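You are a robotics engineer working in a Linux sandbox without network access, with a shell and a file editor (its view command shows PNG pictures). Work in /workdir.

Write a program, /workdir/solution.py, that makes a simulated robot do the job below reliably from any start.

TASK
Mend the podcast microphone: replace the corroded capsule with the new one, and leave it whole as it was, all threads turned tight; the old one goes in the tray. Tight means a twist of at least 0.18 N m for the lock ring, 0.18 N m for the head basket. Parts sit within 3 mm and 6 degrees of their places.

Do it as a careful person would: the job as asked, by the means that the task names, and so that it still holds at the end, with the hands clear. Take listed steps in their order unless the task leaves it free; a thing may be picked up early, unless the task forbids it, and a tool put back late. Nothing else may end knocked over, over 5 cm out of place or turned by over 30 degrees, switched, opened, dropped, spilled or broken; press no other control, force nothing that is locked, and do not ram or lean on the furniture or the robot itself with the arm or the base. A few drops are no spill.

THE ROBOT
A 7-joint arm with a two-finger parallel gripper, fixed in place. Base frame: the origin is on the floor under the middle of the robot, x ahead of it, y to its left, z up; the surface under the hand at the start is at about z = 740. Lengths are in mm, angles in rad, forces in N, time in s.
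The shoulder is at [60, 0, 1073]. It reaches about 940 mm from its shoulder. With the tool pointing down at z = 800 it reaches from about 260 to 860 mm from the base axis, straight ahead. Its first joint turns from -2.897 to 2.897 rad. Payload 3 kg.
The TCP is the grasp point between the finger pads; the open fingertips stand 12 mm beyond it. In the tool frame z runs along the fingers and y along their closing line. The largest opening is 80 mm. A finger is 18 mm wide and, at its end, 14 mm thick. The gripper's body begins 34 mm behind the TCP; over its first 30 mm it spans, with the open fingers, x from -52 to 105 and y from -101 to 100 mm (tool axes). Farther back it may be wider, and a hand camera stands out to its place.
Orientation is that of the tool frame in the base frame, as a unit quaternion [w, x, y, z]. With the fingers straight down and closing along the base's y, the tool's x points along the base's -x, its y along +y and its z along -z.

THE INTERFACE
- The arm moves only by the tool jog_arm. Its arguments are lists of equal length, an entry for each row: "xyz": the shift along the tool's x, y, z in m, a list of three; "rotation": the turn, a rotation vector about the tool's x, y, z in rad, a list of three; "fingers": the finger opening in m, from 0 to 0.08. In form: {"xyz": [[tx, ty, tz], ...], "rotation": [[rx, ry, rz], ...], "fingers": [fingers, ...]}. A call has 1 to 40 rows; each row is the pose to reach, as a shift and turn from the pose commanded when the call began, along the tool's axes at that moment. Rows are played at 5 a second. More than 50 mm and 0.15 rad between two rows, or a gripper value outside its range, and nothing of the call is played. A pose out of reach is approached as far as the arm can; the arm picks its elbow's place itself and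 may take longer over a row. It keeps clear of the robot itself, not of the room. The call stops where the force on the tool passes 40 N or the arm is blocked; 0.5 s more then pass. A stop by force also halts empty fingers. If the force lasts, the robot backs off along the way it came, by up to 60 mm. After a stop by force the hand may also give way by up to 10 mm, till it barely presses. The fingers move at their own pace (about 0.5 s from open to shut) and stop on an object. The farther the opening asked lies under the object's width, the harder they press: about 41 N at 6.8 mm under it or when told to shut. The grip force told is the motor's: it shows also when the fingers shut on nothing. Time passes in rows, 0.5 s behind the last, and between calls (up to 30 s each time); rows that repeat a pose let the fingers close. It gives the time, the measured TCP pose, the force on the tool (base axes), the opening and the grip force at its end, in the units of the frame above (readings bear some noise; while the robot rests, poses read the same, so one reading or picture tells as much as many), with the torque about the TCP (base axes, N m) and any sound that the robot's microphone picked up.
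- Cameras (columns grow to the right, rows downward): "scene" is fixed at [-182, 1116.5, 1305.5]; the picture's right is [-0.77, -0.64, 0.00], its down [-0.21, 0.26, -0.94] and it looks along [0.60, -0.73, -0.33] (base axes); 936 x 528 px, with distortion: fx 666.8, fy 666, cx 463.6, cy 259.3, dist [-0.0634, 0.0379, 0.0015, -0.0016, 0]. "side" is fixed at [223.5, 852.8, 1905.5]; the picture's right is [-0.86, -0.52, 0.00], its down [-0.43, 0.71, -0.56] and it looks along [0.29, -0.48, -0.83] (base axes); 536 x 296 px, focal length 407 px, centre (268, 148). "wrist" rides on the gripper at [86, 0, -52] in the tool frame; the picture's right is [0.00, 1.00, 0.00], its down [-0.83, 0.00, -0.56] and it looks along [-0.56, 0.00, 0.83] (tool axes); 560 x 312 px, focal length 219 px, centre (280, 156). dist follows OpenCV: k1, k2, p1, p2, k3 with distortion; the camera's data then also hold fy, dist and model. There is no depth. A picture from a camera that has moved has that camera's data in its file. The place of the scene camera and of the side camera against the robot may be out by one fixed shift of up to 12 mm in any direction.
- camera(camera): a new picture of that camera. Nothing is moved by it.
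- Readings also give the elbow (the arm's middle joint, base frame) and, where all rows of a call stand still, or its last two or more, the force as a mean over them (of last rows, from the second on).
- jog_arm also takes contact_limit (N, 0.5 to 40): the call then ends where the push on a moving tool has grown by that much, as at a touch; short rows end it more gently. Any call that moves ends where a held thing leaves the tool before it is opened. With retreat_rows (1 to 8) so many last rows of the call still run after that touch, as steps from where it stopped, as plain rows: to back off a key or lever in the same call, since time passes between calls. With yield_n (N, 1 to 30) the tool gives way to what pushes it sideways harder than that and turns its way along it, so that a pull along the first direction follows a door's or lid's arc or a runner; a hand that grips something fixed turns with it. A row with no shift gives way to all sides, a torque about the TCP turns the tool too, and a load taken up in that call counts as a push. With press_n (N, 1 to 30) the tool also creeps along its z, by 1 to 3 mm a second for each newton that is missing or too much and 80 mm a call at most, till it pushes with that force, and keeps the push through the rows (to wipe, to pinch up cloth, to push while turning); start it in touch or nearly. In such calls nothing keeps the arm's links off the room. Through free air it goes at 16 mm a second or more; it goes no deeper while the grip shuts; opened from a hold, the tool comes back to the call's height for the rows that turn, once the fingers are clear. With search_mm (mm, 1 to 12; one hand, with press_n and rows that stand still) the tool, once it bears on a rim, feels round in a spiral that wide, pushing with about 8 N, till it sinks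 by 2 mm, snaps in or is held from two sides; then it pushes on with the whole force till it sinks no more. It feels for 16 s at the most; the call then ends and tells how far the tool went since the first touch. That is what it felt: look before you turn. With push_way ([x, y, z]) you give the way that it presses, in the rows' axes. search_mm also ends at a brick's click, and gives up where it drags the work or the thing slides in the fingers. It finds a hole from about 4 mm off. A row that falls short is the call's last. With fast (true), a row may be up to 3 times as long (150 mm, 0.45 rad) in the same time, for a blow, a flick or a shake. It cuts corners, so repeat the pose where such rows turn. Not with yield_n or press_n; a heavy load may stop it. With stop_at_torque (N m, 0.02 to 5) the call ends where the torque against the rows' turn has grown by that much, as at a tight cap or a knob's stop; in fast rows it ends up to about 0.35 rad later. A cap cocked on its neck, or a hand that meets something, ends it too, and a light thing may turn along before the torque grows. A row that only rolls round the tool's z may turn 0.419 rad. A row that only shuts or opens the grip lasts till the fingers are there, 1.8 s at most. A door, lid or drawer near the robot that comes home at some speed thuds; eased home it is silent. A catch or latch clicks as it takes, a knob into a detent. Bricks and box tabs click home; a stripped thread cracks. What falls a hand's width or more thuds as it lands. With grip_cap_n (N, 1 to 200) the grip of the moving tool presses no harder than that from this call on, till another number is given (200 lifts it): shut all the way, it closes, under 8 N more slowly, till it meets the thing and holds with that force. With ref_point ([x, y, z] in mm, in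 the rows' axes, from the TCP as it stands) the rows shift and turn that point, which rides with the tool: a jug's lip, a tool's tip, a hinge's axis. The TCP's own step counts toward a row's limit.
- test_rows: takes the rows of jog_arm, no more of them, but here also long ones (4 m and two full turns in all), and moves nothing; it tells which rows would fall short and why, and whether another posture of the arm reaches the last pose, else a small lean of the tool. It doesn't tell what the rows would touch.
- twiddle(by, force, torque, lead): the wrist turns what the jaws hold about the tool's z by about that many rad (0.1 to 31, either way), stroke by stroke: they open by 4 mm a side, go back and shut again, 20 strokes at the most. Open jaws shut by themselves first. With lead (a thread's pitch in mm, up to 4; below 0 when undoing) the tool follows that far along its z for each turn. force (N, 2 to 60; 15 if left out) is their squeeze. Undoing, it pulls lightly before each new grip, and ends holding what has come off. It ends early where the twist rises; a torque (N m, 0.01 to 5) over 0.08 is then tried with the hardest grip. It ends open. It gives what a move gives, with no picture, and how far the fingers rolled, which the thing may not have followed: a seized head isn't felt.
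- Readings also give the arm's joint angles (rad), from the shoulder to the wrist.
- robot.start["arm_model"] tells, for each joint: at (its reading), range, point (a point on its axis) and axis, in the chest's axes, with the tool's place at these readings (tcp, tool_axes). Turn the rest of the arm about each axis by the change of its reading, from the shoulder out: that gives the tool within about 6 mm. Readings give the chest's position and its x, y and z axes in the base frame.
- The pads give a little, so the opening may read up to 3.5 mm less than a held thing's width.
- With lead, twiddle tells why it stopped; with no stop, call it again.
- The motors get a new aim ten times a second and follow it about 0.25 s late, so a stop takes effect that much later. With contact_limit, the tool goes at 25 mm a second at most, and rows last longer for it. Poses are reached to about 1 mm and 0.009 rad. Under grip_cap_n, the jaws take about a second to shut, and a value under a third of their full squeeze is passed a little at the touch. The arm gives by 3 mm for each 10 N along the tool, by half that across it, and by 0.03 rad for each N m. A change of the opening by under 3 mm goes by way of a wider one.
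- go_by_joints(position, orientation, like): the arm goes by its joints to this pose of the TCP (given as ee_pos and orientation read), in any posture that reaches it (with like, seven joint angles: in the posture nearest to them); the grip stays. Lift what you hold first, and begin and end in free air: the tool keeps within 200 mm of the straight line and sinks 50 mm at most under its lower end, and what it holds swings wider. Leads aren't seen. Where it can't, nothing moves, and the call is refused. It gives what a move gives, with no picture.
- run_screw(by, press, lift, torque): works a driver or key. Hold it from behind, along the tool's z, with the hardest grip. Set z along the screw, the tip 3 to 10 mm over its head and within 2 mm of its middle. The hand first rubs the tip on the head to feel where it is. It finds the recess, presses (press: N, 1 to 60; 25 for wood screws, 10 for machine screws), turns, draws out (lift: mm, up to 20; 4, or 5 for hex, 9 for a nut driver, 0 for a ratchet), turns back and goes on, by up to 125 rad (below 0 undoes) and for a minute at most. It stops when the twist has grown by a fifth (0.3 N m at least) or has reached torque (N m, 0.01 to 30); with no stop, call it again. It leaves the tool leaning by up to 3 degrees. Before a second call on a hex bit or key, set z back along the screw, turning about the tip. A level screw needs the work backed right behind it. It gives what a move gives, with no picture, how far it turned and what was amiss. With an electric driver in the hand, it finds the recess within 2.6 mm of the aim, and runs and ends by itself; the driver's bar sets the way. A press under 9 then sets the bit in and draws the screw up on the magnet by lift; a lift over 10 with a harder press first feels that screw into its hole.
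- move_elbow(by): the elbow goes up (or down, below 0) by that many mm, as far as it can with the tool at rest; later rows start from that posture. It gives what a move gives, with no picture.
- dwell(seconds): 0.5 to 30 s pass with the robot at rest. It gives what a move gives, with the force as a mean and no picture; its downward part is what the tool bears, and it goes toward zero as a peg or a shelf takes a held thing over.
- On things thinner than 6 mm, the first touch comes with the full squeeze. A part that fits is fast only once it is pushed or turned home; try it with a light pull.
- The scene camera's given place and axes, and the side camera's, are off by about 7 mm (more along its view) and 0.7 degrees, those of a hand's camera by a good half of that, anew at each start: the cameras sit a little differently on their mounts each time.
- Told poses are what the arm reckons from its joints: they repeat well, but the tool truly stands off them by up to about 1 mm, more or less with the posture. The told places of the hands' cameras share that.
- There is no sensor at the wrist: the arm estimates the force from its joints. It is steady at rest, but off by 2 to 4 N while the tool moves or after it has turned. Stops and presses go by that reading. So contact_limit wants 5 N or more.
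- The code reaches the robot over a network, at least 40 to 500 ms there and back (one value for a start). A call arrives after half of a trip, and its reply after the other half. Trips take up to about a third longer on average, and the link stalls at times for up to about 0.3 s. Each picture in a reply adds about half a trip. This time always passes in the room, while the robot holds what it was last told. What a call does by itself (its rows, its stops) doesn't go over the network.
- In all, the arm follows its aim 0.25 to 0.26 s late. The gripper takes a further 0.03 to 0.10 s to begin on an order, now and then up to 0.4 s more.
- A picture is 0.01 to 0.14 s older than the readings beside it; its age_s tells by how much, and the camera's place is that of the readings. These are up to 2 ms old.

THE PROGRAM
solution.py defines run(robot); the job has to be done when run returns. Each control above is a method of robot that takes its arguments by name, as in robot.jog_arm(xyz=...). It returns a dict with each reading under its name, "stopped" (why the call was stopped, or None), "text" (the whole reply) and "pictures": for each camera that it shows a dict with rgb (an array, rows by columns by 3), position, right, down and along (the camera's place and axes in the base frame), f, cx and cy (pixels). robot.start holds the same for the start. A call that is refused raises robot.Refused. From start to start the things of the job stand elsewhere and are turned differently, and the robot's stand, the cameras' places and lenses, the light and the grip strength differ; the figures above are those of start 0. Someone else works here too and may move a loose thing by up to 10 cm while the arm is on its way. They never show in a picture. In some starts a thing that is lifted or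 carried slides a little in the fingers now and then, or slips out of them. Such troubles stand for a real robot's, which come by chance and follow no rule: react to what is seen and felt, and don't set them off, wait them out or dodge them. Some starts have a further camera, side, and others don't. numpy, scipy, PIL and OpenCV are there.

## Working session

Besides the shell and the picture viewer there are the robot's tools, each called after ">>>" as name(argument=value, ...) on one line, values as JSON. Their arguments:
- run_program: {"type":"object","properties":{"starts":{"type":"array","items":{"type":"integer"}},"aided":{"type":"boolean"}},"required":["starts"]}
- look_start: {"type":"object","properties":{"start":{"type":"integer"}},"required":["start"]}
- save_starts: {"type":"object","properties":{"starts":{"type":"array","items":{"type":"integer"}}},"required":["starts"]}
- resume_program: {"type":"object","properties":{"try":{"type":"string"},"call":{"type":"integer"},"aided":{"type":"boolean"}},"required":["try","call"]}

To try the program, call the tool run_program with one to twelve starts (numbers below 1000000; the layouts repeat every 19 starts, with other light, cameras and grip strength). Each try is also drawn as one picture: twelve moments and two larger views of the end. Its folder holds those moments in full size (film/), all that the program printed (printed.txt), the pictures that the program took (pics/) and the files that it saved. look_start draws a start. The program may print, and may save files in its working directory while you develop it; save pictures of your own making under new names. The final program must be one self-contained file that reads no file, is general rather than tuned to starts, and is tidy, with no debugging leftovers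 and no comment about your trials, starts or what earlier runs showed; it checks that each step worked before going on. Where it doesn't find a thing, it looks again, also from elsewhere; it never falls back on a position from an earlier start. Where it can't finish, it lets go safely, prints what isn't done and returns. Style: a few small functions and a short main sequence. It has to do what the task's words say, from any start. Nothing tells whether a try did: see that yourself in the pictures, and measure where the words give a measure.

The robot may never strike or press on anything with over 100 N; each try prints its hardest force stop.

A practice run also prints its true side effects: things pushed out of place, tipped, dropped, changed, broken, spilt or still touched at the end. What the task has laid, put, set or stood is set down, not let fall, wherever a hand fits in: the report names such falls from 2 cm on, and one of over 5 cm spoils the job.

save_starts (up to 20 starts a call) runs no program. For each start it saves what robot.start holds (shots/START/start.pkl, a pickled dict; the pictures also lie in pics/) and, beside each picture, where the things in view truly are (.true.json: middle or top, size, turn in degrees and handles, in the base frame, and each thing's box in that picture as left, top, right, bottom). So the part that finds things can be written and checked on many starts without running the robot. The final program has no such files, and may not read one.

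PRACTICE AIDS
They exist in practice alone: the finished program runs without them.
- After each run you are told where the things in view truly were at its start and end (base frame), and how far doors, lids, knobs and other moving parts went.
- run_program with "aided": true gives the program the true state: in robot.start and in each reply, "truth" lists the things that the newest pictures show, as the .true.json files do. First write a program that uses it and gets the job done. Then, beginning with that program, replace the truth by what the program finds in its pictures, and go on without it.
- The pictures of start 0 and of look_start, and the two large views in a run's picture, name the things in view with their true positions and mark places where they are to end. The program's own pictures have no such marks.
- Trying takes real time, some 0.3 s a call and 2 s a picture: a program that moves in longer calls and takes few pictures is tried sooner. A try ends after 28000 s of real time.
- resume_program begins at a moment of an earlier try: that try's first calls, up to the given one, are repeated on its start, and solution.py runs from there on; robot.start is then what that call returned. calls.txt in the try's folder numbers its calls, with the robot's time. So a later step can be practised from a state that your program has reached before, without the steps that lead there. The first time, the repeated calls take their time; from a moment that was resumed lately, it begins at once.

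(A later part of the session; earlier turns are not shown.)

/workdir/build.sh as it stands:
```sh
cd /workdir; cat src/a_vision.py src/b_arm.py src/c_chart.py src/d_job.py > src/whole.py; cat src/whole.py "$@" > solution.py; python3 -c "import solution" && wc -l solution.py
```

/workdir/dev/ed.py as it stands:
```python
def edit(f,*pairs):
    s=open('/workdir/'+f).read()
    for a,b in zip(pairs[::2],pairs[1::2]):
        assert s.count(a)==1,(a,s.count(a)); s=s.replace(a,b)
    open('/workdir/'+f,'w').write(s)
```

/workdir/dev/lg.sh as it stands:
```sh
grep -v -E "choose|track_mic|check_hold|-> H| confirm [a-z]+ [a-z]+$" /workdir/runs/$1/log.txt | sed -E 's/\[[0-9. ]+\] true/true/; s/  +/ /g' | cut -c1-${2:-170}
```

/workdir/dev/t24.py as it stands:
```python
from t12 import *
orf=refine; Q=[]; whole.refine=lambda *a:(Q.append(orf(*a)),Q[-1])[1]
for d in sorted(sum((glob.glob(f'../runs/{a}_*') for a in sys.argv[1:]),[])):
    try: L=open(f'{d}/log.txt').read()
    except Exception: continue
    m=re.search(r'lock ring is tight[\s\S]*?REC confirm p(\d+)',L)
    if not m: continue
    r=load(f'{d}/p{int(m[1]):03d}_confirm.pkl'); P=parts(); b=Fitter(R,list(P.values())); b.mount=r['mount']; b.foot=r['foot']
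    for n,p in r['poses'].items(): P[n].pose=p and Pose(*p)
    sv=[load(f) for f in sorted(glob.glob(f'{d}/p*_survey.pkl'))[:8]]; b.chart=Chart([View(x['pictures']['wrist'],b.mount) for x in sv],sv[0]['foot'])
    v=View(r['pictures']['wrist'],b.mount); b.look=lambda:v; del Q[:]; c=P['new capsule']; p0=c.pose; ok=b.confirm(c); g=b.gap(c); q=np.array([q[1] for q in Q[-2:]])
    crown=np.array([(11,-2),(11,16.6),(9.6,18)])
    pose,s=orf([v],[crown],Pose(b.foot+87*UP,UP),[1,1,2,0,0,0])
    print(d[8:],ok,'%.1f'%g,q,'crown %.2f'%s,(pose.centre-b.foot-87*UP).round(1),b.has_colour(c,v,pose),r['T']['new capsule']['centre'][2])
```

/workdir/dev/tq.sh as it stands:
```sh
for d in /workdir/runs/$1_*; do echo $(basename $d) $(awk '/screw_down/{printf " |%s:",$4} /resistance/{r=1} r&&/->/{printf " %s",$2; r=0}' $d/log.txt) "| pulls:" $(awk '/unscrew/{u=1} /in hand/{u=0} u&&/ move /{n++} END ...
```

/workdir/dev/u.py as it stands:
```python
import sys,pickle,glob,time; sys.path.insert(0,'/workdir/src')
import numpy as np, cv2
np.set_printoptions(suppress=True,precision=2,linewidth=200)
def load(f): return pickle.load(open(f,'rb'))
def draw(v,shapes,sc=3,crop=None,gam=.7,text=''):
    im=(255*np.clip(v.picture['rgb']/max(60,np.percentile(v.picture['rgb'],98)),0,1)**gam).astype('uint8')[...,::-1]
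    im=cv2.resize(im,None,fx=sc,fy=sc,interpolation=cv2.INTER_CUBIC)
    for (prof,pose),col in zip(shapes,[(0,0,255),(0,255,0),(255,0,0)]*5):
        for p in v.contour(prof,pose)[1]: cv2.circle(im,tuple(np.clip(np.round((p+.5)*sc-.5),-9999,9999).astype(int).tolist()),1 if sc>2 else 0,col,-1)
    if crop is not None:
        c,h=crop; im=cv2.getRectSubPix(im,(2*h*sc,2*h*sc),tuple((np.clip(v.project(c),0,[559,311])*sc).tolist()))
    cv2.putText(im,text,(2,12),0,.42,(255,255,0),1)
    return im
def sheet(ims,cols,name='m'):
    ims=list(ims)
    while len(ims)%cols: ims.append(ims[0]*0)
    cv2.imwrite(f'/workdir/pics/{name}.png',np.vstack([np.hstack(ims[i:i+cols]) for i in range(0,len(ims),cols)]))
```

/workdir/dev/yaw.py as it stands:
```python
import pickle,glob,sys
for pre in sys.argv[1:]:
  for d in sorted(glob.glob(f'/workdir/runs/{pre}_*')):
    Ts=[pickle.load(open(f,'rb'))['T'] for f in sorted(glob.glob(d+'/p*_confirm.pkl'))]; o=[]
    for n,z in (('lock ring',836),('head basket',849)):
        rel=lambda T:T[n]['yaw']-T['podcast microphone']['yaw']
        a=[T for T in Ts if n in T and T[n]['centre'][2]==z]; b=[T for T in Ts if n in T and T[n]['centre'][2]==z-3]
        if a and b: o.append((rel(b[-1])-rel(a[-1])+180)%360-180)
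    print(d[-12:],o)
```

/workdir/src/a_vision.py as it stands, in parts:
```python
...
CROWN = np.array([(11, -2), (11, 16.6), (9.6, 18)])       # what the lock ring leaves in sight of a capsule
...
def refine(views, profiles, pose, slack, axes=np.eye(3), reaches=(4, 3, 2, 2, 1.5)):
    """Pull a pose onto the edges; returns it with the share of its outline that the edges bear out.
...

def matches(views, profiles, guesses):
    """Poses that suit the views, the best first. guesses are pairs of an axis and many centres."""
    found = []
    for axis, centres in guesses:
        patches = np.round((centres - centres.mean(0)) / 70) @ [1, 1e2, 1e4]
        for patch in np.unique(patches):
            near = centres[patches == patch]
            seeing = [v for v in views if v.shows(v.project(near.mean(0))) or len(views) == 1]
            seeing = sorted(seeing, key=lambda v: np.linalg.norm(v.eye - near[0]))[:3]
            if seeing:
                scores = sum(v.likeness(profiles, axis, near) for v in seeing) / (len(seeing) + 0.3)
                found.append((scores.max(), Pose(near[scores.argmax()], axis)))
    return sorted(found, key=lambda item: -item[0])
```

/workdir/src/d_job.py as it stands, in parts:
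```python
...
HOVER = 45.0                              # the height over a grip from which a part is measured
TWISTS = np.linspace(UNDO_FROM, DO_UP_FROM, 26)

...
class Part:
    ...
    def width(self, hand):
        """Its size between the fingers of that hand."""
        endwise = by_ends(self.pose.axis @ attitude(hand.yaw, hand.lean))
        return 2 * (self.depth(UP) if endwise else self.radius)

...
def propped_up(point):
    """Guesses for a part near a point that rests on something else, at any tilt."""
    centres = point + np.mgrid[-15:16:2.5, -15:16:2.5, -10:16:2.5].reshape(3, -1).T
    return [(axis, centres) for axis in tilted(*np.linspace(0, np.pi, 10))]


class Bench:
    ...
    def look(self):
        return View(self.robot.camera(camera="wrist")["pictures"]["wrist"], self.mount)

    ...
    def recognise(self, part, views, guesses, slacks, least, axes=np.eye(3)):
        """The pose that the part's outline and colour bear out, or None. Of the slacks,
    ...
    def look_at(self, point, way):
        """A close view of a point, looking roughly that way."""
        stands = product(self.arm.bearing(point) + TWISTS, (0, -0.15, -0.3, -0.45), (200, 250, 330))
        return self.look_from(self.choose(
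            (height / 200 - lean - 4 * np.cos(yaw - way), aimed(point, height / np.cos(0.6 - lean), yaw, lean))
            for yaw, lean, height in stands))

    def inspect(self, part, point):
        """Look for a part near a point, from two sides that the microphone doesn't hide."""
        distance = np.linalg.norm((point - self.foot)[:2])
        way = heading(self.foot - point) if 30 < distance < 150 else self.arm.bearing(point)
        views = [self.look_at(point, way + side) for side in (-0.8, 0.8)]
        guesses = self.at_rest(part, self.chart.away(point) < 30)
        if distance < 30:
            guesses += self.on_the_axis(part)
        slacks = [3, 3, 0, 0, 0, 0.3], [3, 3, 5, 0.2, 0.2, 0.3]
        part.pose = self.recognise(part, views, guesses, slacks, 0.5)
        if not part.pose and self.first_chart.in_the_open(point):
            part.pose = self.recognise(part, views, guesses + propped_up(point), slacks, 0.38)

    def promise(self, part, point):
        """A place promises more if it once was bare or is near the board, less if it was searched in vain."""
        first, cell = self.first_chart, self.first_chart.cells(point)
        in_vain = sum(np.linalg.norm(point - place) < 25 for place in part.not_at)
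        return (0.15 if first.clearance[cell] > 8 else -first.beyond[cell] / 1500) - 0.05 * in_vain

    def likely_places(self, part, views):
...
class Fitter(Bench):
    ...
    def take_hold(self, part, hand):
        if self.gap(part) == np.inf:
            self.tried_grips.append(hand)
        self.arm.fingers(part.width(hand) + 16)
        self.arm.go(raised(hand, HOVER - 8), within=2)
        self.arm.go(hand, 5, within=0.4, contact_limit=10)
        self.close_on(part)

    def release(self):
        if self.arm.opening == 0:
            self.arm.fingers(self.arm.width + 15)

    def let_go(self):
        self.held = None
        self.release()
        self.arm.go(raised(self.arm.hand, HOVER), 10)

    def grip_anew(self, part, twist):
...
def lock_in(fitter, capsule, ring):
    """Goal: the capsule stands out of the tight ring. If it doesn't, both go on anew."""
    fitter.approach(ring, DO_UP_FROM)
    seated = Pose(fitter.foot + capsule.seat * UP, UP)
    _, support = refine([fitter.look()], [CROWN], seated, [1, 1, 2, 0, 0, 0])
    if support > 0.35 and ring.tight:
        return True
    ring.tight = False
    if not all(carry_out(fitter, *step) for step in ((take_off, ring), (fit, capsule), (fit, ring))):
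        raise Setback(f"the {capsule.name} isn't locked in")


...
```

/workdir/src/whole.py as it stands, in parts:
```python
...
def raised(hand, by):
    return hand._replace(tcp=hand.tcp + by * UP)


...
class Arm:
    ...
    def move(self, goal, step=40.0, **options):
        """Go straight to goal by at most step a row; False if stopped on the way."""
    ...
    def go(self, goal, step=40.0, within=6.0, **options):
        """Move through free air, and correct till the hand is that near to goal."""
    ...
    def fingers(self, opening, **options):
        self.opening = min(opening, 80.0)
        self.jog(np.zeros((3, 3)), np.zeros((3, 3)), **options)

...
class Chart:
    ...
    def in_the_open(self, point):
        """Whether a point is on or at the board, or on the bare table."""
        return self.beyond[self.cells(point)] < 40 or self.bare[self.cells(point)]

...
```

View /workdir/pics/m.png

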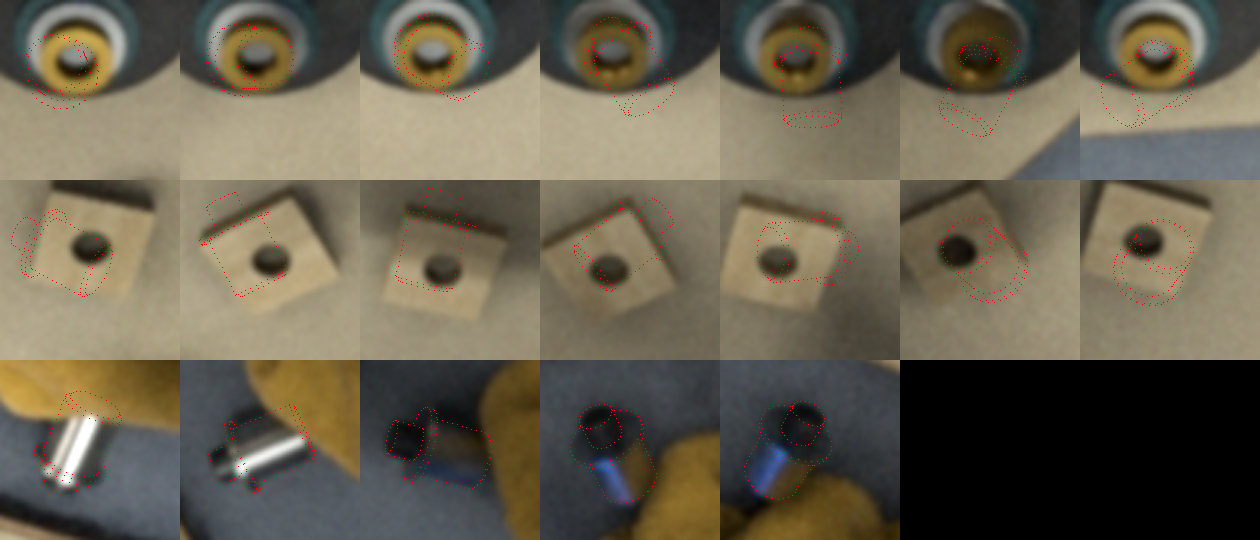

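```bash
cd /workdir/dev; python3 - <<'E'
from ed import edit
edit('src/a_vision.py','''def matches(views, profiles, guesses):''','''def support_for(views, profile, pose):
    """The share of an outline that the views bear out, with hardly any leeway in the pose."""
    return refine(views, [profile], pose, [1, 1, 1, 0.03, 0.03, 0.03])[1]


def matches(views, profiles, guesses):''')
edit('src/d_job.py',
'''        """Look for a part near a point, from two sides that the microphone doesn't hide."""
''','''        """Look for a part near a point, from two sides that the microphone doesn't hide.

        A faint likeness counts only if it holds from two further sides.
        """
''',
'''        views = [self.look_at(point, way + side) for side in (-0.8, 0.8)]
''','''        way += 0.4 * np.sin(2.4 * len(part.not_at))
        views = [self.look_at(point, way + side) for side in (-0.8, 0.8)]
''',
'''        part.pose = self.recognise(part, views, guesses, slacks, 0.5)
        if not part.pose and self.first_chart.in_the_open(point):
            part.pose = self.recognise(part, views, guesses + propped_up(point), slacks, 0.38)
''','''        pose = self.recognise(part, views, guesses, slacks, 0.5)
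        if not pose:
            if self.first_chart.in_the_open(point):
                guesses += propped_up(point)
            pose = self.recognise(part, views, guesses, slacks, 0.34)
            if pose and support_for(views, part.profile, pose) < 0.5:
                views = [self.look_at(point, way + side) for side in (-2.1, 2.1)]
                pose = pose if support_for(views, part.profile, pose) > 0.34 else None
        part.pose = pose
''',
'''    _, support = refine([fitter.look()], [CROWN], seated, [1, 1, 2, 0, 0, 0])
    if support > 0.35 and ring.tight:
''','''    if support_for([fitter.look()], CROWN, seated) > 0.36 and ring.tight:
''',
'''            self.arm.fingers(self.arm.width + 15)

    def let_go(self):
        self.held = None
        self.release()
        self.arm.go(raised(self.arm.hand, HOVER), 10)
''','''            self.arm.fingers(self.arm.width + 2 * PLAY)

    def clings(self, part):
        """Whether a part that was let go hangs on one of the fingers."""
        tcp, axes = self.arm.tcp, self.arm.axes
        centres = tcp + (self.in_hand.centre + [(0, -PLAY, 0), (0, PLAY, 0)]) @ axes.T
        guesses, slacks = [(axes @ self.in_hand.axis, centres)], ([2, 2, 2, 0, 0, 0],)
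        return self.recognise(part, [self.look()], guesses, slacks, 0.3) is not None

    def let_go(self):
        """Open the fingers and rise. A part that comes up with them is put back and wiped off."""
        arm, hand, part = self.arm, self.arm.hand, self.held
        self.held = None
        self.release()
        arm.go(raised(hand, HOVER), 10)
        for wipe in (5, 7, 9):
            if not part or not self.clings(part):
                return
            print(f"setback: the {part.name} clings to a finger")
            arm.go(raised(hand, 6), 5, contact_limit=8)
            arm.move(raised(hand, -wipe), 1.2, contact_limit=5)
            arm.go(raised(hand, HOVER), 10)
''',
'''TWISTS = np''','''PLAY = 7.5                                # how far each finger stands off a part that it isn't gripping
TWISTS = np''',
"part.width(hand) + 16","part.width(hand) + 2 * PLAY + 1")
E
cd ..; sh build.sh dev/hooks.py; cd dev; sed -i 's/pose,s=orf(\[v\],\[crown\],Pose(b.foot+87\*UP,UP),\[1,1,2,0,0,0\])/pose,s=orf([v],[crown],Pose(b.foot+87*UP,UP),[1,1,1,.03,.03,.03])/' t24.py; python3 t24.py 032 033 036 | grep -o "crown [0-9.]*" | sort | tr '\n' ' '
```

```text
1164 solution.py
crown 0.29 crown 0.51 crown 0.53 crown 0.53 crown 0.54 crown 0.54 crown 0.57 crown 0.59 crown 0.59 crown 0.59 crown 0.61 crown 0.61 crown 0.62 crown 0.63 crown 0.64 crown 0.66 crown 0.67 crown 0.67 crown 0.68 crown 0.69 crown 0.69 crown 0.70 crown 0.70 crown 0.71 
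```

>>> run_program(starts=[35,1004,1023,1042,1061,1080,996,1015,1034,1053,1072,1099], aided=true)

```text
start 35: the program ran to its end; ended at 829 s after 440 calls; force stops 0; side effects: none; picture: runs/040_start35/film.png
truly, at the start (base frame, mm): new capsule middle [340.0, 727.0, 753.0], turned 50.0 degrees; head basket middle [615.0, 417.0, 846.0], turned -45.0 degrees; tray top [820.0, 212.0, 758.0], turned -45.0 degrees; podcast microphone middle [615.0, 417.0, 793.0], turned -45.0 degrees; beige kit board middle [651.0, 453.0, 753.0], turned -45.0 degrees
truly, at the end (base frame, mm): new capsule middle [615.0, 418.0, 841.0], turned -162.0 degrees; head basket middle [615.0, 418.0, 846.0], turned -179.0 degrees; corroded capsule middle [821.0, 213.0, 776.0], turned -56.0 degrees; tray top [820.0, 212.0, 758.0], turned -45.0 degrees; podcast microphone middle [615.0, 418.0, 793.0], turned -45.0 degrees; beige kit board middle [650.0, 453.0, 753.0], turned -45.0 degrees; red scrap tray middle [820.0, 212.0, 765.0], turned -45.0 degrees; microphone leaflet middle [827.0, 680.0, 873.0], turned -46.0 degrees
the foam insert clings to a finger; the microphone is mended

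start 1004: the program ran to its end; ended at 882 s after 449 calls; force stops 0; side effects: none; picture: runs/040_start1004/film.png
truly, at the start (base frame, mm): new capsule middle [340.0, 727.0, 753.0], turned 50.0 degrees; head basket middle [615.0, 417.0, 846.0], turned -45.0 degrees; tray top [820.0, 212.0, 758.0], turned -45.0 degrees
truly, at the end (base frame, mm): new capsule middle [614.0, 417.0, 841.0], turned 179.0 degrees; head basket middle [614.0, 418.0, 846.0], turned -178.0 degrees; corroded capsule middle [821.0, 213.0, 776.0], turned -66.0 degrees; tray top [820.0, 212.0, 758.0], turned -45.0 degrees; podcast microphone middle [614.0, 418.0, 793.0], turned -45.0 degrees; beige kit board middle [651.0, 453.0, 753.0], turned -45.0 degrees; red scrap tray middle [820.0, 212.0, 765.0], turned -45.0 degrees; microphone leaflet middle [827.0, 680.0, 873.0], turned -46.0 degrees
the microphone is mended

start 1023: the program ran to its end; ended at 764 s after 426 calls; force stops 0; side effects: none; picture: runs/040_start1023/film.png
truly, at the start (base frame, mm): new capsule middle [340.0, 727.0, 753.0], turned 50.0 degrees; head basket middle [615.0, 417.0, 846.0], turned -45.0 degrees; tray top [820.0, 212.0, 758.0], turned -45.0 degrees
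truly, at the end (base frame, mm): new capsule middle [616.0, 417.0, 841.0], turned 7.0 degrees; head basket middle [616.0, 417.0, 846.0], turned -178.0 degrees; corroded capsule middle [823.0, 212.0, 776.0], turned -67.0 degrees; tray top [820.0, 212.0, 758.0], turned -45.0 degrees; podcast microphone middle [616.0, 417.0, 793.0], turned -45.0 degrees; beige kit board middle [651.0, 452.0, 753.0], turned -45.0 degrees; microphone leaflet middle [827.0, 680.0, 873.0], turned -46.0 degrees; red scrap tray middle [820.0, 212.0, 765.0], turned -45.0 degrees
the microphone is mended

start 1042: the program ran to its end; ended at 954 s after 496 calls; force stops 0; side effects: none; picture: runs/040_start1042/film.png
truly, at the start (base frame, mm): new capsule middle [340.0, 727.0, 753.0], turned 50.0 degrees; head basket middle [615.0, 417.0, 846.0], turned -45.0 degrees; tray top [820.0, 212.0, 758.0], turned -45.0 degrees
truly, at the end (base frame, mm): new capsule middle [614.0, 417.0, 841.0], turned 168.0 degrees; head basket middle [614.0, 417.0, 846.0], turned -180.0 degrees; corroded capsule middle [822.0, 211.0, 776.0], turned -66.0 degrees; tray top [820.0, 212.0, 758.0], turned -45.0 degrees; podcast microphone middle [614.0, 417.0, 793.0], turned -46.0 degrees; beige kit board middle [651.0, 452.0, 753.0], turned -45.0 degrees; red scrap tray middle [820.0, 212.0, 765.0], turned -45.0 degrees; microphone leaflet middle [827.0, 680.0, 873.0], turned -46.0 degrees
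the microphone is mended

start 1061: the program ran to its end; ended at 920 s after 469 calls; force stops 0; side effects: none; picture: runs/040_start1061/film.png
truly, at the start (base frame, mm): new capsule middle [340.0, 727.0, 753.0], turned 50.0 degrees; head basket middle [615.0, 417.0, 846.0], turned -45.0 degrees; tray top [820.0, 212.0, 758.0], turned -45.0 degrees
truly, at the end (base frame, mm): new capsule middle [616.0, 417.0, 841.0], turned 179.0 degrees; head basket middle [616.0, 417.0, 846.0], turned -175.0 degrees; corroded capsule middle [822.0, 213.0, 776.0], turned -66.0 degrees; tray top [820.0, 212.0, 758.0], turned -45.0 degrees; podcast microphone middle [616.0, 417.0, 793.0], turned -45.0 degrees; beige kit board middle [651.0, 452.0, 753.0], turned -45.0 degrees; red scrap tray middle [820.0, 212.0, 765.0], turned -45.0 degrees; microphone leaflet middle [827.0, 680.0, 873.0], turned -46.0 degrees
the microphone is mended

start 1080: the program ran to its end; ended at 968 s after 446 calls; force stops 0; side effects: none; picture: runs/040_start1080/film.png
truly, at the start (base frame, mm): new capsule middle [340.0, 727.0, 753.0], turned 50.0 degrees; head basket middle [615.0, 417.0, 846.0], turned -45.0 degrees; tray top [820.0, 212.0, 758.0], turned -45.0 degrees; podcast microphone middle [615.0, 417.0, 793.0], turned -45.0 degrees
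truly, at the end (base frame, mm): new capsule middle [615.0, 418.0, 841.0], turned 177.0 degrees; head basket middle [615.0, 417.0, 846.0], turned -176.0 degrees; corroded capsule middle [822.0, 213.0, 776.0], turned -54.0 degrees; tray top [820.0, 212.0, 758.0], turned -45.0 degrees; podcast microphone middle [615.0, 417.0, 793.0], turned -46.0 degrees; beige kit board middle [651.0, 452.0, 753.0], turned -45.0 degrees; microphone leaflet middle [827.0, 680.0, 873.0], turned -46.0 degrees; red scrap tray middle [820.0, 212.0, 765.0], turned -45.0 degrees
the microphone is mended

start 996: the program ran to its end; ended at 1114 s after 567 calls; force stops 0; side effects: none; picture: runs/040_start996/film.png
truly, at the start (base frame, mm): new capsule middle [507.0, 718.0, 753.0], turned 5.0 degrees; head basket middle [530.0, 310.0, 846.0], turned -90.0 degrees; tray top [530.0, 20.0, 758.0], turned -90.0 degrees; red scrap tray middle [530.0, 20.0, 765.0], turned -90.0 degrees; podcast microphone middle [530.0, 310.0, 793.0], turned -90.0 degrees; beige kit board middle [580.0, 310.0, 753.0], turned -90.0 degrees
truly, at the end (base frame, mm): new capsule middle [530.0, 311.0, 841.0], turned 2.0 degrees; head basket middle [530.0, 310.0, 846.0], turned 65.0 degrees; corroded capsule middle [530.0, 20.0, 776.0], turned -121.0 degrees; tray top [530.0, 20.0, 758.0], turned -90.0 degrees; podcast microphone middle [530.0, 310.0, 793.0], turned -92.0 degrees; beige kit board middle [580.0, 310.0, 753.0], turned -90.0 degrees; microphone leaflet middle [856.0, 337.0, 873.0], turned -87.0 degrees; red scrap tray middle [530.0, 20.0, 765.0], turned -90.0 degrees
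it slipped out of the fingers; the new capsule clings to a finger; the new capsule clings to a finger; the new capsule clings to a finger; the microphone is mended

start 1015: the program ran to its end; ended at 761 s after 420 calls; force stops 0; side effects: none; picture: runs/040_start1015/film.png
truly, at the start (base frame, mm): new capsule middle [507.0, 718.0, 753.0], turned 5.0 degrees; head basket middle [530.0, 310.0, 846.0], turned -90.0 degrees; tray top [530.0, 20.0, 758.0], turned -90.0 degrees; podcast microphone middle [530.0, 310.0, 793.0], turned -90.0 degrees
truly, at the end (base frame, mm): new capsule middle [509.0, 708.0, 753.0], turned 34.0 degrees; foam insert middle [570.0, 449.0, 768.0], turned -82.0 degrees; lock ring middle [490.0, 170.0, 760.0], turned 124.0 degrees; head basket middle [630.0, 131.0, 786.0], turned 120.0 degrees; corroded capsule middle [529.0, 21.0, 776.0], turned -109.0 degrees; tray top [530.0, 20.0, 758.0], turned -90.0 degrees; yellow t-shirt middle [550.0, 844.0, 775.0], its own corners (two of the hem, then the upper outer ends) [[545.0, 763.0, 742.0], [527.0, 839.0, 741.0], [648.0, 860.0, 741.0], [477.0, 783.0, 743.0]], the middle of its top edge [602.0, 936.0, 742.0], 17% lying open; podcast microphone middle [530.0, 310.0, 793.0], turned -90.0 degrees; beige kit board middle [580.0, 310.0, 753.0], turned -90.0 degrees
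it slipped out of the fingers; the hand couldn't get where it was sent; the hand couldn't get where it was sent; the hand couldn't get where it was sent; the hand couldn't get where it was sent; the hand couldn't get where it was sent; the hand couldn't get where it was sent; the hand couldn't get where it was sent; the hand couldn't get where it was sent; the hand couldn't get where it was sent; the hand couldn't get where it was sent; the hand couldn't get where it was sent; not done: fit the new capsule, fit the lock ring, check that the new capsule is locked in, fit the foam insert, fit the head basket

start 1034: the program ran to its end; ended at 800 s after 449 calls; force stops 0; side effects: none; picture: runs/040_start1034/film.png
truly, at the start (base frame, mm): new capsule middle [507.0, 718.0, 753.0], turned 5.0 degrees; head basket middle [530.0, 310.0, 846.0], turned -90.0 degrees; tray top [530.0, 20.0, 758.0], turned -90.0 degrees; red scrap tray middle [530.0, 20.0, 765.0], turned -90.0 degrees; podcast microphone middle [530.0, 310.0, 793.0], turned -90.0 degrees; beige kit board middle [580.0, 310.0, 753.0], turned -90.0 degrees; folded yellow t-shirt middle [763.0, -210.0, 777.0], turned -89.0 degrees
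truly, at the end (base frame, mm): new capsule middle [529.0, 309.0, 841.0], turned 173.0 degrees; head basket middle [530.0, 310.0, 846.0], turned 136.0 degrees; corroded capsule middle [529.0, 20.0, 776.0], turned -122.0 degrees; tray top [530.0, 20.0, 758.0], turned -90.0 degrees; podcast microphone middle [530.0, 310.0, 793.0], turned -91.0 degrees; beige kit board middle [580.0, 310.0, 753.0], turned -90.0 degrees; microphone leaflet middle [856.0, 337.0, 873.0], turned -87.0 degrees; red scrap tray middle [530.0, 20.0, 765.0], turned -90.0 degrees
the microphone is mended

start 1053: the program ran to its end; ended at 972 s after 519 calls; force stops 0; side effects: none; picture: runs/040_start1053/film.png
truly, at the start (base frame, mm): new capsule middle [507.0, 718.0, 753.0], turned 5.0 degrees; head basket middle [530.0, 310.0, 846.0], turned -90.0 degrees; tray top [530.0, 20.0, 758.0], turned -90.0 degrees; podcast microphone middle [530.0, 310.0, 793.0], turned -90.0 degrees; beige kit board middle [580.0, 310.0, 753.0], turned -90.0 degrees
truly, at the end (base frame, mm): new capsule middle [529.0, 309.0, 841.0], turned 174.0 degrees; head basket middle [530.0, 309.0, 846.0], turned 115.0 degrees; corroded capsule middle [531.0, 19.0, 776.0], turned -119.0 degrees; tray top [530.0, 20.0, 758.0], turned -90.0 degrees; podcast microphone middle [530.0, 309.0, 793.0], turned -92.0 degrees; beige kit board middle [580.0, 310.0, 753.0], turned -90.0 degrees; microphone leaflet middle [856.0, 337.0, 873.0], turned -87.0 degrees; red scrap tray middle [530.0, 20.0, 765.0], turned -90.0 degrees
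the microphone is mended

start 1072: the program ran to its end; ended at 862 s after 480 calls; force stops 0; side effects: none; picture: runs/040_start1072/film.png
truly, at the start (base frame, mm): new capsule middle [507.0, 718.0, 753.0], turned 5.0 degrees; head basket middle [530.0, 310.0, 846.0], turned -90.0 degrees; tray top [530.0, 20.0, 758.0], turned -90.0 degrees; podcast microphone middle [530.0, 310.0, 793.0], turned -90.0 degrees; beige kit board middle [580.0, 310.0, 753.0], turned -90.0 degrees
truly, at the end (base frame, mm): new capsule middle [531.0, 311.0, 841.0], turned 3.0 degrees; head basket middle [531.0, 310.0, 846.0], turned 139.0 degrees; corroded capsule middle [531.0, 20.0, 776.0], turned -110.0 degrees; tray top [530.0, 20.0, 758.0], turned -90.0 degrees; podcast microphone middle [531.0, 310.0, 793.0], turned -90.0 degrees; beige kit board middle [580.0, 310.0, 753.0], turned -90.0 degrees; microphone leaflet middle [856.0, 337.0, 873.0], turned -87.0 degrees; red scrap tray middle [530.0, 20.0, 765.0], turned -90.0 degrees
the microphone is mended

start 1099: the program ran to its end; ended at 858 s after 460 calls; force stops 0; side effects: none; picture: runs/040_start1099/film.png
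truly, at the start (base frame, mm): new capsule middle [340.0, 727.0, 753.0], turned 50.0 degrees; head basket middle [615.0, 417.0, 846.0], turned -45.0 degrees; tray top [820.0, 212.0, 758.0], turned -45.0 degrees
truly, at the end (base frame, mm): new capsule middle [616.0, 417.0, 841.0], turned 178.0 degrees; head basket middle [615.0, 417.0, 846.0], turned 147.0 degrees; corroded capsule middle [823.0, 212.0, 776.0], turned -67.0 degrees; tray top [820.0, 212.0, 758.0], turned -45.0 degrees; podcast microphone middle [615.0, 417.0, 793.0], turned -45.0 degrees; beige kit board middle [651.0, 452.0, 753.0], turned -45.0 degrees; red scrap tray middle [820.0, 212.0, 765.0], turned -45.0 degrees; microphone leaflet middle [827.0, 680.0, 873.0], turned -46.0 degrees
the microphone is mended
```

```bash
cd /workdir; python3 dev/yaw.py 040; sh dev/tq.sh 040; sh dev/lg.sh 040_start1015 230 > /tmp/l; n=$(grep -n "slipped" /tmp/l | head -1 | cut -d: -f1); sed -n $((n-14)),$((n+40))p /tmp/l
```

```text
40_start1004 [-1.0, -2.0]
40_start1015 []
40_start1023 [-1.0, -1.0]
40_start1034 [-1.0, -1.0]
40_start1042 [1.0, -1.0]
40_start1053 [1.0, -22.0]
40_start1061 [1.0, -1.0]
40_start1072 [-1.0, -1.0]
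40_start1080 [-1.0, -1.0]
40_start1099 [-1.0, -1.0]
/040_start35 [-2.0, -1.0]
040_start996 [0.0, -2.0]
040_start1004 |ring: 0.16 0.22 0.28 0.43 0.27 |basket: 0.02 0.34 0.16 0.51 0.37 | pulls: 8 w 36.3 32.3 searches 1 inspects 1 lowers 9 picks 9
040_start1015 | pulls: 8 w 37.1 29.2 searches 3 inspects 4 lowers 4 picks 16
040_start1023 |ring: 0.22 0.26 0.57 0.50 |basket: 0.32 0.20 0.45 0.64 | pulls: 8 w 36.2 38.5 searches 1 inspects 1 lowers 9 picks 9
040_start1034 |ring: 0.25 0.42 0.18 0.09 0.32 0.52 |basket: 0.03 0.16 0.49 0.53 0.52 | pulls: 8 w 37.2 32.9 searches 1 inspects 1 lowers 9 picks 9
040_start1042 |ring: 0.21 0.38 0.72 0.50 |basket: 0.04 0.04 0.06 -0.01 0.02 0.02 0.01 0.59 0.44 0.30 | pulls: 8 w 36.1 36.9 searches 2 inspects 3 lowers 9 picks 9
040_start1053 |ring: 0.23 0.27 0.31 0.17 0.53 |basket: 0.08 0.62 0.62 0.38 | pulls: 8 w 36.9 31.7 searches 1 inspects 1 lowers 17 picks 9
040_start1061 |ring: 0.20 0.27 0.34 0.66 |basket: 0.44 0.15 0.47 0.30 | pulls: 8 w 36.0 31.9 searches 2 inspects 3 lowers 9 picks 9
040_start1072 |ring: 0.37 0.55 0.26 |basket: 0.63 0.24 0.34 0.19 0.43 | pulls: 8 w 37.1 33.9 searches 2 inspects 3 lowers 10 picks 9
040_start1080 |ring: 0.28 0.27 0.50 |basket: 0.26 0.09 0.79 0.50 | pulls: 8 w 36.2 43.8 searches 1 inspects 1 lowers 9 picks 9
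040_start1099 |ring: 0.17 0.28 0.45 0.53 |basket: 0.39 0.38 -0.01 0.71 | pulls: 8 w 36.1 36.2 searches 1 inspects 3 lowers 9 picks 9
040_start35 |ring: 0.15 0.35 0.69 0.55 |basket: 0.39 0.36 0.51 | pulls: 8 w 36.3 36.3 searches 1 inspects 1 lowers 9 picks 9
040_start996 |ring: 0.42 0.62 0.35 |basket: 0.31 0.81 0.79 | pulls: 8 w 37.1 35.6 searches 2 inspects 2 lowers 17 picks 10
 -> 0.23 ([529.0, 20.0, 776.0], 0)
 340.2 let_go
 REC clings p34 corroded capsule None sup None true ([529.0, 20.0, 776.0], 0)
 343.4 approach corroded capsule
 REC confirm p35 corroded capsule P([529.5 20.3 777.2] [0. 0. 1.]) sup 0.47 true ([529.0, 20.0, 776.0], 0)
 349.1 approach new capsule 0.00 1.25
 REC confirm p36 new capsule P([506.5 719.6 753.1] [-0.03 0.99 -0.13]) sup 0.37 true ([507.0, 718.0, 753.0], 97)
 357.8 pick new capsule H([506. 725.4 756. ] tw0.30 l-0.40)
 357.8 take_hold new capsule H([506. 725.4 756. ] tw0.30 l-0.40)
 366.2 fingers 3 H([505.6 725.3 755.9] tw0.30 l-0.40) F [0.1, -0.8, -0.6] Tz -0.04 w 21.1 29.3 
 in hand P([ 6. -0. 0.5] [-0.86 0. 0.51])
 368.4 set_down
 368.4 offer [489.3 510. 768.3] 25 -1.70
 372.1 move 8 H([506.1 725.4 785.9] tw0.30 l-0.40) F [3.4, 0.9, 1.2] Tz 0.02 w 0.0 23.3 row 1: the held thing left the tool; th 
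setback: it slipped out of the fingers
 373.7 let_go
 REC clings p37 new capsule None sup None true ([509.0, 708.0, 753.0], 97)
 376.8 approach new capsule 0.00 1.25
 376.8 search new capsule
 376.8 survey
 401.7 inspect new capsule [ 923.9 -252.4 753.1]
 436.1 move 6 H([ 743.7 -314. 934.6] tw1.12 l-0.17) F [-0.4, 0.1, 1.2] Tz 0.0 w 80.0 0.0 ['out of reach, approached as far as the arm can: row 3 (row 3: joint 1 at its end (1 is at '] ELBOW [384.1, 8.0, 1114.9] [-2.859, -1.435, 1.
 437.6 move 3 H([ 744.2 -314.2 935.5] tw1.12 l-0.17) F [1.9, -2.1, 0.1] Tz 0.06 w 80.0 0.0 ['out of reach, approached as far as the arm can: row 1 (row 1: joint 1 at its end (1 is at '] ELBOW [384.0, 9.2, 1115.9] [-2.855, -1.435, 
 438.4 move 3 H([ 744.2 -314.2 935.5] tw1.12 l-0.17) F [2.0, -1.4, -0.2] Tz 0.03 w 80.0 0.1 ['out of reach, approached as far as the arm can: row 1 (row 1: joint 1 at its end (1 is at '] ELBOW [384.0, 9.2, 1115.9] [-2.855, -1.435,
 439.1 move 5 H([ 744.5 -312.8 939.9] tw1.12 l-0.17) F [-0.1, 0.9, 0.8] Tz -0.02 w 80.0 0.1 ['out of reach, approached as far as the arm can: row 1 (row 1: joint 1 at its end (1 is at '] ELBOW [383.0, 9.0, 1122.1] [-2.854, -1.408,
setback: the hand couldn't get where it was sent
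 449.5 approach new capsule 0.00 1.25
 449.5 search new capsule
 449.5 survey
 470.6 inspect new capsule [663.9 142.6 773.2]
 REC inspect p56 new capsule None sup None true ([509.0, 708.0, 753.0], 97)
 REC inspect p56 new capsule None sup None true ([509.0, 708.0, 753.0], 97)
 503.6 inspect new capsule [506.4 710.1 753.1]
 REC inspect p58 new capsule P([508.4 708.5 753.1] [-0.5 0.86 -0.13]) sup 0.52 true ([509.0, 708.0, 753.0], 97)
 523.8 move 16 H([542.8 644.2 907. ] tw1.55 l-0.06) F [2.4, -3.0, 2.5] Tz -0.04 w 80.0 0.0 ['out of reach, approached as far as the arm can: row 4 (row 4: the arm is stretched; short '] ELBOW [258.1, 259.9, 1081.1] [0.822, 1.311, 
 524.7 move 13 H([539.6 648.2 905. ] tw1.66 l-0.03) F [1.6, -3.1, 2.1] Tz -0.09 w 80.0 0.0 ['out of reach, approached as far as the arm can: row 2 (row 2: the arm is stretched; short '] ELBOW [258.1, 259.0, 1092.9] [0.836, 1.267, 
 525.7 move 12 H([534.9 652.4 901.6] tw1.77 l0.00) F [2.3, -3.5, 1.7] Tz 0.0 w 80.0 0.0 ['out of reach, approached as far as the arm can: row 2 (row 2: the arm is stretched; short '] ELBOW [251.1, 264.9, 1079.1] [0.867, 1.309, 0.3
 526.7 move 7 H([534.3 650.5 922.6] tw1.77 l0.00) F [0.7, -2.6, 1.6] Tz -0.08 w 80.0 0.1 ['out of reach, approached as far as the arm can: row 2 (row 2: the arm is stretched; short '] ELBOW [254.0, 261.2, 1103.1] [0.876, 1.23, 0.2
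setback: the hand couldn't get where it was sent
 536.5 approach new capsule 0.00 1.25
 REC confirm p59 new capsule P([509.5 709.6 753.1] [-0.51 0.85 -0.13]) sup 0.44 true ([509.0, 708.0, 753.0], 97)
 542.1 pick new capsule H([508.9 709. 756. ] tw-0.30 l-0.30)
 542.1 take_hold new capsule H([508.9 709. 756. ] tw-0.30 l-0.30)
 546.9 move 9 H([508.9 709.7 768.2] tw-0.30 l-0.30) F [-1.4, -2.5, 2.6] Tz -0.05 w 51.8 0.0 row 8: the force on the tool changed by 
 548.2 move 4 H([508.8 709.5 768.3] tw-0.31 l-0.30) F [-0.1, 0.8, 0.9] Tz -0.03 w 51.8 0.5 row 4: the force on the tool changed by 
 549.4 move 4 H([509.2 709.9 768.4] tw-0.30 l-0.30) F [-1.0, -0.2, 0.6] Tz 0.01 w 51.8 0.2 row 3: the force on the tool changed by 
setback: the hand couldn't get where it was sent
 550.9 approach new capsule 0.00 1.25
 REC confirm p60 new capsule P([507.6 707.6 753.1] [-0.51 0.85 -0.13]) sup 0.53 true ([509.0, 708.0, 753.0], 97)
 564.5 pick new capsule H([505.8 706.9 756.5] tw2.50 l0.70)
 564.5 take_hold new capsule H([505.8 706.9 756.5] tw2.50 l0.70)
 569.2 move 9 H([505.9 707.1 769.4] tw2.50 l0.70) F [-1.1, -0.6, -0.7] Tz -0.15 w 51.8 0.2 row 8: the force on the tool changed by 
 570.4 move 4 H([506.1 706.6 769.3] tw2.50 l0.70) F [0.5, -1.8, -0.1] Tz 0.11 w 51.8 0.1 row 3: the force on the tool changed by 
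 571.6 move 4 H([506.1 706.8 769.3] tw2.50 l0.70) F [1.4, 1.7, 1.5] Tz -0.18 w 52.2 0.4 row 3: the force on the tool changed by 
setback: the hand couldn't get where it was sent
```

```bash
cd /workdir; sh dev/lg.sh 040_start996 200 > /tmp/l2; n=$(grep -n "slipped" /tmp/l2 | head -1 | cut -d: -f1); sed -n $((n-8)),$((n+5))p /tmp/l2; echo ...; n=$(grep -n "clings to" /tmp/l2 | head -1 | cut -d: -f1); sed -n $((n-16)),$((n+22))p /tmp/l2; grep -h "REC clings" runs/040*/log.txt | grep -o "[a-z]* [a-z]* \(None\|P(\).* \[[0-9. ]*\] true" | sed -E 's/(None|P\().*\[([0-9.]+) *\] true/\2/' | sort -k3 -n -r | head -24 | tr '\n' ';'
```

```text
 148.6 move 13 H([529.6 309.9 863.7] tw3.30 l0.01) F [-0.6, -0.4, 0.0] Tz 0.06 w 49.6 20.9 row 6: the force on the tool changed by 
 153.5 roll 13 H([529.6 309.4 864.2] tw-1.71 l0.00) F [1.5, 0.8, 1.0] Tz -0.95 w 64.6 0.0 
 159.2 fingers 3 H([530. 309.7 864.1] tw-1.70 l-0.00) F [1.8, 0.5, 1.2] Tz -0.98 w 49.3 20.6 
 163.4 roll 17 H([530.2 310.1 865. ] tw3.31 l-0.00) F [1.7, 0.5, -0.6] Tz -0.04 w 49.3 10.4 
 in hand P([ 0. 0. 13.8] [ 0. -0. -1.])
 169.1 set_down
 169.1 offer [630. 129.8 786.3] 25 0.00
 173.8 move 4 H([530.7 310.2 940.5] tw3.30 l-0.00) F [-2.2, -0.4, 1.8] Tz 0.03 w 9.0 0.0 row 4: the held thing left the tool; th 
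setback: it slipped out of the fingers
 175.6 let_go
 REC clings p20 head basket None sup None true ([530.0, 310.0, 849.0], 0)
 179.1 approach head basket -1.70
 179.1 search head basket
 179.1 survey
...
 478.4 approach corroded capsule
 REC confirm p47 corroded capsule P([530.1 20.1 776.3] [0. 0. 1.]) sup 0.51 true ([530.0, 20.0, 776.0], 0)
 482.1 approach new capsule 0.00 1.25
 REC confirm p48 new capsule P([507.1 718.2 753.1] [-0.02 0.99 -0.13]) sup 0.44 true ([507.0, 718.0, 753.0], 97)
 491.4 pick new capsule H([506.7 724. 756.1] tw0.30 l-0.40)
 491.4 take_hold new capsule H([506.7 724. 756.1] tw0.30 l-0.40)
 500.2 fingers 3 H([506.9 723.8 756.5] tw0.30 l-0.40) F [-1.3, -0.7, -1.1] Tz -0.08 w 20.8 27.7 
 in hand P([ 6.3 -0. 1. ] [-0.86 0. 0.51])
 502.6 set_down
 502.6 offer [650. 49.9 767.4] 25 -1.70
 in hand P([ 9.9 -0.1 0.1] [-0.86 0. 0.51])
 519.9 lower [650. 49.9 767.4] 6 -1.70
 525.4 move 12 H([652.6 42.2 771.8] tw-1.29 l-0.40) F [-0.2, -0.8, 0.9] Tz 0.01 w 20.8 27.3 row 6: the force on the tool changed by 
 -> 0.35 ([649.0, 51.0, 767.0], 94)
 525.4 let_go
 REC clings p50 new capsule P([642.9 47.9 812.3] [ 0.34 -0.93 -0.13]) sup 0.42 true ([650.0, 50.0, 767.0], 97)
setback: the new capsule clings to a finger
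 REC clings p51 new capsule P([642.3 47.6 810.5] [ 0.34 -0.93 -0.12]) sup 0.37 true ([650.0, 50.0, 767.0], 97)
setback: the new capsule clings to a finger
 543.0 move 12 H([652.4 43. 768.9] tw-1.29 l-0.40) F [-0.5, 0.9, -0.1] Tz -0.02 w 35.8 0.0 row 11: the force on the tool changed b 
 REC clings p52 new capsule P([643.2 47.6 812.2] [ 0.34 -0.93 -0.13]) sup 0.42 true ([650.0, 50.0, 767.0], 97)
setback: the new capsule clings to a finger
 551.0 move 14 H([652.6 42.8 768.9] tw-1.28 l-0.40) F [-1.2, -0.6, 1.1] Tz 0.14 w 35.8 0.3 row 11: the force on the tool changed b 
 552.9 approach new capsule 0.00 1.25
 REC confirm p53 new capsule P([649.6 50.1 767.4] [ 0.34 -0.93 -0.13]) sup 0.62 true ([650.0, 50.0, 767.0], 97)
 568.3 pick new capsule H([652.7 42.2 770.8] tw1.91 l-0.55)
 568.3 take_hold new capsule H([652.7 42.2 770.8] tw1.91 l-0.55)
 576.8 fingers 3 H([652.8 42.2 770. ] tw1.91 l-0.55) F [-0.1, 1.3, 1.6] Tz 0.11 w 21.1 28.0 
 in hand P([-5.9 -0. 6.6] [ 0.91 0. -0.41])
 579.1 insert
 579.1 offer [530.2 310. 841.3] 24.00
 in hand P([-4.2 -0.1 6.3] [ 0.9 0. -0.44])
 mic [529.86 309.79 754.33] 0.61 ([530.0, 310.0, 793.0], 0) 
 600.5 lower [529.9 309.8 841.3] 12.00
 609.9 move 17 H([532.4 306.7 851.5] tw-1.49 l1.11) F [-0.7, 0.5, 2.9] Tz 0.11 w 20.8 27.6 row 9: the force on the tool changed by 
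 -> 3.60 ([529.0, 310.0, 841.0], 1)
 609.9 offer [529.9 309.8 841.3] 24.00
 in hand P([-3.8 -0.1 5.8] [ 0.9 0. -0.44])
 mic [530.2 309.53 754.33] 0.64 ([530.0, 310.0, 793.0], 0) 
foam insert 0.59;new capsule 0.42;new capsule 0.42;new capsule 0.37;new capsule 0.28;new capsule 0.25;new capsule 0.25;new capsule 0.24;new capsule 0.23;new capsule 0.22;new capsule 0.22;new capsule 0.22;new capsule 0.22;lock ring 0.22;corroded capsule 0.2;corroded capsule 0.2;new capsule 0.19;new capsule 0.19;new capsule 0.19;new capsule 0.19;foam insert 0.19;foam insert 0.19;corroded capsule 0.19;corroded capsule 0.19;
```

```bash
cd /workdir; for r in 040_start996 040_start1053; do sh dev/lg.sh $r 200 | grep -A2 "lower \[.* 841" | grep -e "->" | tr '\n' ' '; echo; done; cat dev/yaw.py; sh dev/lg.sh 040_start1053 170 | tail -32; n=$(grep -n "571.6" /tmp/l | head -1 | cut -d: -f1); tail -n +$n /tmp/l | grep "take_hold\|move 9\|move 1" | cut -c1-120
```

```text
 -> 3.60 ([529.0, 310.0, 841.0], 1)  -> 3.92 ([530.0, 311.0, 841.0], 1)  -> 4.03 ([529.0, 310.0, 841.0], 1)  -> 11.64 ([530.0, 311.0, 849.0], 1)  -> 3.58 ([530.0, 310.0, 841.0], 0)  -> 3.62 ([530.0, 311.0, 841.0], 1)  -> 11.44 ([530.0, 311.0, 849.0], 1) 
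 -> 3.67 ([530.0, 310.0, 841.0], 1)  -> 11.05 ([530.0, 309.0, 848.0], 0)  -> 10.99 ([531.0, 310.0, 849.0], 1)  -> 6.11 ([530.0, 309.0, 844.0], 0)  -> 12.31 ([532.0, 309.0, 850.0], 1)  -> 11.33 ([530.0, 310.0, 849.0], 0)  -> 3.68 ([530.0, 309.0, 841.0], 0)  -> 12.74 ([532.0, 311.0, 850.0], 0) 
import pickle,glob,sys
for pre in sys.argv[1:]:
  for d in sorted(glob.glob(f'/workdir/runs/{pre}_*')):
    Ts=[pickle.load(open(f,'rb'))['T'] for f in sorted(glob.glob(d+'/p*_confirm.pkl'))]; o=[]
    for n,z in (('lock ring',836),('head basket',849)):
        rel=lambda T:T[n]['yaw']-T['podcast microphone']['yaw']
        a=[T for T in Ts if n in T and T[n]['centre'][2]==z]; b=[T for T in Ts if n in T and T[n]['centre'][2]==z-3]
        if a and b: o.append((rel(b[-1])-rel(a[-1])+180)%360-180)
    print(d[-12:],o)
 917.1 move 8 H([530.5 309.4 861.6] tw3.30 l0.00) F [0.7, 0.7, 0.0] Tz -0.04 w 48.6 10.0 row 6: the force on the tool changed by 
 920.5 roll 13 H([529.7 309.1 861.1] tw-0.55 l-0.00) F [2.0, 2.1, 0.1] Tz 0.32 w 48.3 9.2 
 921.9 fingers 3 H([529.7 309.1 861.1] tw-0.55 l-0.00) F [3.0, 1.2, -0.4] Tz 0.29 w 48.3 19.3 
 921.9 resistance
 923.6 roll 5 H([529.7 309.2 861.1] tw-0.67 l-0.00) F [1.3, 1.1, -2.0] Tz 0.55 w 48.3 19.4 
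 -> 0.08 
 927.4 fingers 3 H([529.6 309.2 861.1] tw-0.67 l-0.00) F [1.3, 1.3, -2.7] Tz 0.68 w 48.3 19.0 
 929.1 move 8 H([529.6 309.2 861.1] tw-0.67 l-0.00) F [0.9, -0.4, 0.9] Tz -0.03 w 48.3 10.1 row 5: the force on the tool changed by 
 931.1 roll 4 H([530.3 308.9 861.4] tw-1.70 l0.00) F [2.6, -0.7, 3.1] Tz 0.08 w 49.8 10.0 
 936.1 roll 13 H([530.1 309.7 860.8] tw3.31 l-0.00) F [-1.6, -1.1, 2.9] Tz -0.56 w 64.8 0.1 
 941.5 fingers 3 H([530. 308.9 861.8] tw3.30 l0.00) F [-1.8, -2.5, 2.9] Tz -0.46 w 48.3 18.4 
 943.3 move 8 H([530. 308.9 861.8] tw3.30 l0.00) F [-0.1, 0.7, 0.3] Tz 0.0 w 48.3 9.6 row 5: the force on the tool changed by 
 945.0 roll 2 H([530.3 309. 862. ] tw2.83 l0.00) F [0.7, 0.7, 0.0] Tz 0.06 w 49.2 9.4 
 946.4 fingers 3 H([530.3 309. 862. ] tw2.83 l0.00) F [0.2, 0.7, -0.4] Tz -0.04 w 48.9 19.0 
 946.4 resistance
 948.6 roll 5 H([530.1 309. 862. ] tw2.73 l0.00) F [1.7, 1.4, 0.1] Tz 0.63 w 48.3 18.9 
 -> 0.62 
 952.1 fingers 3 H([530.1 309. 862.1] tw2.71 l0.00) F [0.7, -0.9, 2.1] Tz 0.03 w 48.3 19.2 
 952.1 resistance
 954.4 roll 5 H([529.3 308.9 862.3] tw2.61 l0.00) F [-0.9, 2.6, 0.5] Tz 0.68 w 49.2 19.3 
 -> 0.62 
 957.9 fingers 3 H([530.5 309.2 862.3] tw2.59 l0.00) F [0.9, 1.0, -0.1] Tz -0.01 w 49.5 19.2 
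 957.9 resistance
 959.7 roll 5 H([530.3 309.1 862.3] tw2.49 l0.00) F [0.6, -0.2, 0.1] Tz 0.28 w 49.8 19.8 
 -> 0.38 
the head basket is tight: 0.38 N m
 -> True 
 961.2 let_go
 963.2 approach head basket 3.30 1.25
 mic [529.59 308.59 754.55] 0.57 ([530.0, 309.0, 793.0], 0) 
 REC confirm p75 head basket P([529.6 308.6 846.9] [0. 0. 1.]) sup 0.48 true ([530.0, 309.0, 846.0], 0)
the microphone is mended
 579.2 take_hold new capsule H([507. 706.1 756. ] tw2.90 l0.30)
 583.9 move 9 H([507.6 706. 768.3] tw2.90 l0.30) F [-0.3, -1.4, 1.3] Tz 0.07 w 52.2 0.5 row 8: the force on the tool cha
 601.3 take_hold new capsule H([508.8 708.8 756. ] tw-0.30 l-0.30)
 606.2 move 9 H([508.5 708.6 768.2] tw-0.30 l-0.30) F [-1.9, -1.4, 1.6] Tz 0.2 w 51.8 0.0 row 8: the force on the tool c
 623.6 take_hold new capsule H([506. 707. 756.5] tw2.50 l0.70)
 628.5 move 9 H([505.6 707.8 769.2] tw2.49 l0.70) F [-1.3, -0.5, -0.6] Tz -0.11 w 51.8 0.2 row 8: the force on the tool 
 638.5 take_hold new capsule H([507.2 706.4 756. ] tw2.90 l0.30)
 643.2 move 9 H([507.4 706.7 768.7] tw2.90 l0.30) F [-1.0, -1.5, 2.1] Tz 0.07 w 51.8 0.0 row 7: the force on the tool ch
 660.5 take_hold new capsule H([508.8 709.2 756. ] tw-0.30 l-0.30)
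 665.4 move 9 H([508.3 709.3 768.4] tw-0.30 l-0.30) F [-0.2, -0.9, 0.2] Tz -0.21 w 51.8 0.1 row 8: the force on the tool
 682.1 take_hold new capsule H([505.8 707. 756.5] tw2.50 l0.70)
 686.9 move 9 H([505.8 707. 769.1] tw2.50 l0.70) F [0.0, -1.7, 0.5] Tz 0.1 w 52.2 0.3 row 8: the force on the tool chang
 705.1 take_hold new capsule H([510.2 708.8 756.5] tw-0.70 l-0.60)
 710.1 move 9 H([509.9 708.9 769.5] tw-0.70 l-0.60) F [1.8, 2.8, 0.8] Tz -0.15 w 51.8 0.2 row 8: the force on the tool c
 728.8 take_hold new capsule H([506.7 706.5 756. ] tw2.90 l0.30)
 733.6 move 9 H([507.4 706.8 768.4] tw2.90 l0.30) F [0.7, 0.3, 2.0] Tz 0.0 w 51.8 0.1 row 8: the force on the tool chang
 751.3 take_hold new capsule H([509.1 709.1 756. ] tw-0.30 l-0.30)
 755.9 move 9 H([508.5 709.2 768.5] tw-0.30 l-0.30) F [1.0, -0.9, 1.0] Tz -0.03 w 51.8 0.3 row 7: the force on the tool 
```

```bash
cd /workdir/dev; python3 - <<'E'
from t12 import *
ims=[load(f)['pictures']['wrist']['rgb'] for n in (36,57,58,59) for f in glob.glob(f'../runs/040_start1015/p{n:03d}_*.pkl')]
cv2.imwrite('../pics/m.png',np.vstack([np.hstack(ims[i:i+2]) for i in (0,2)])[...,::-1])
E
```

```text
(no output)
```

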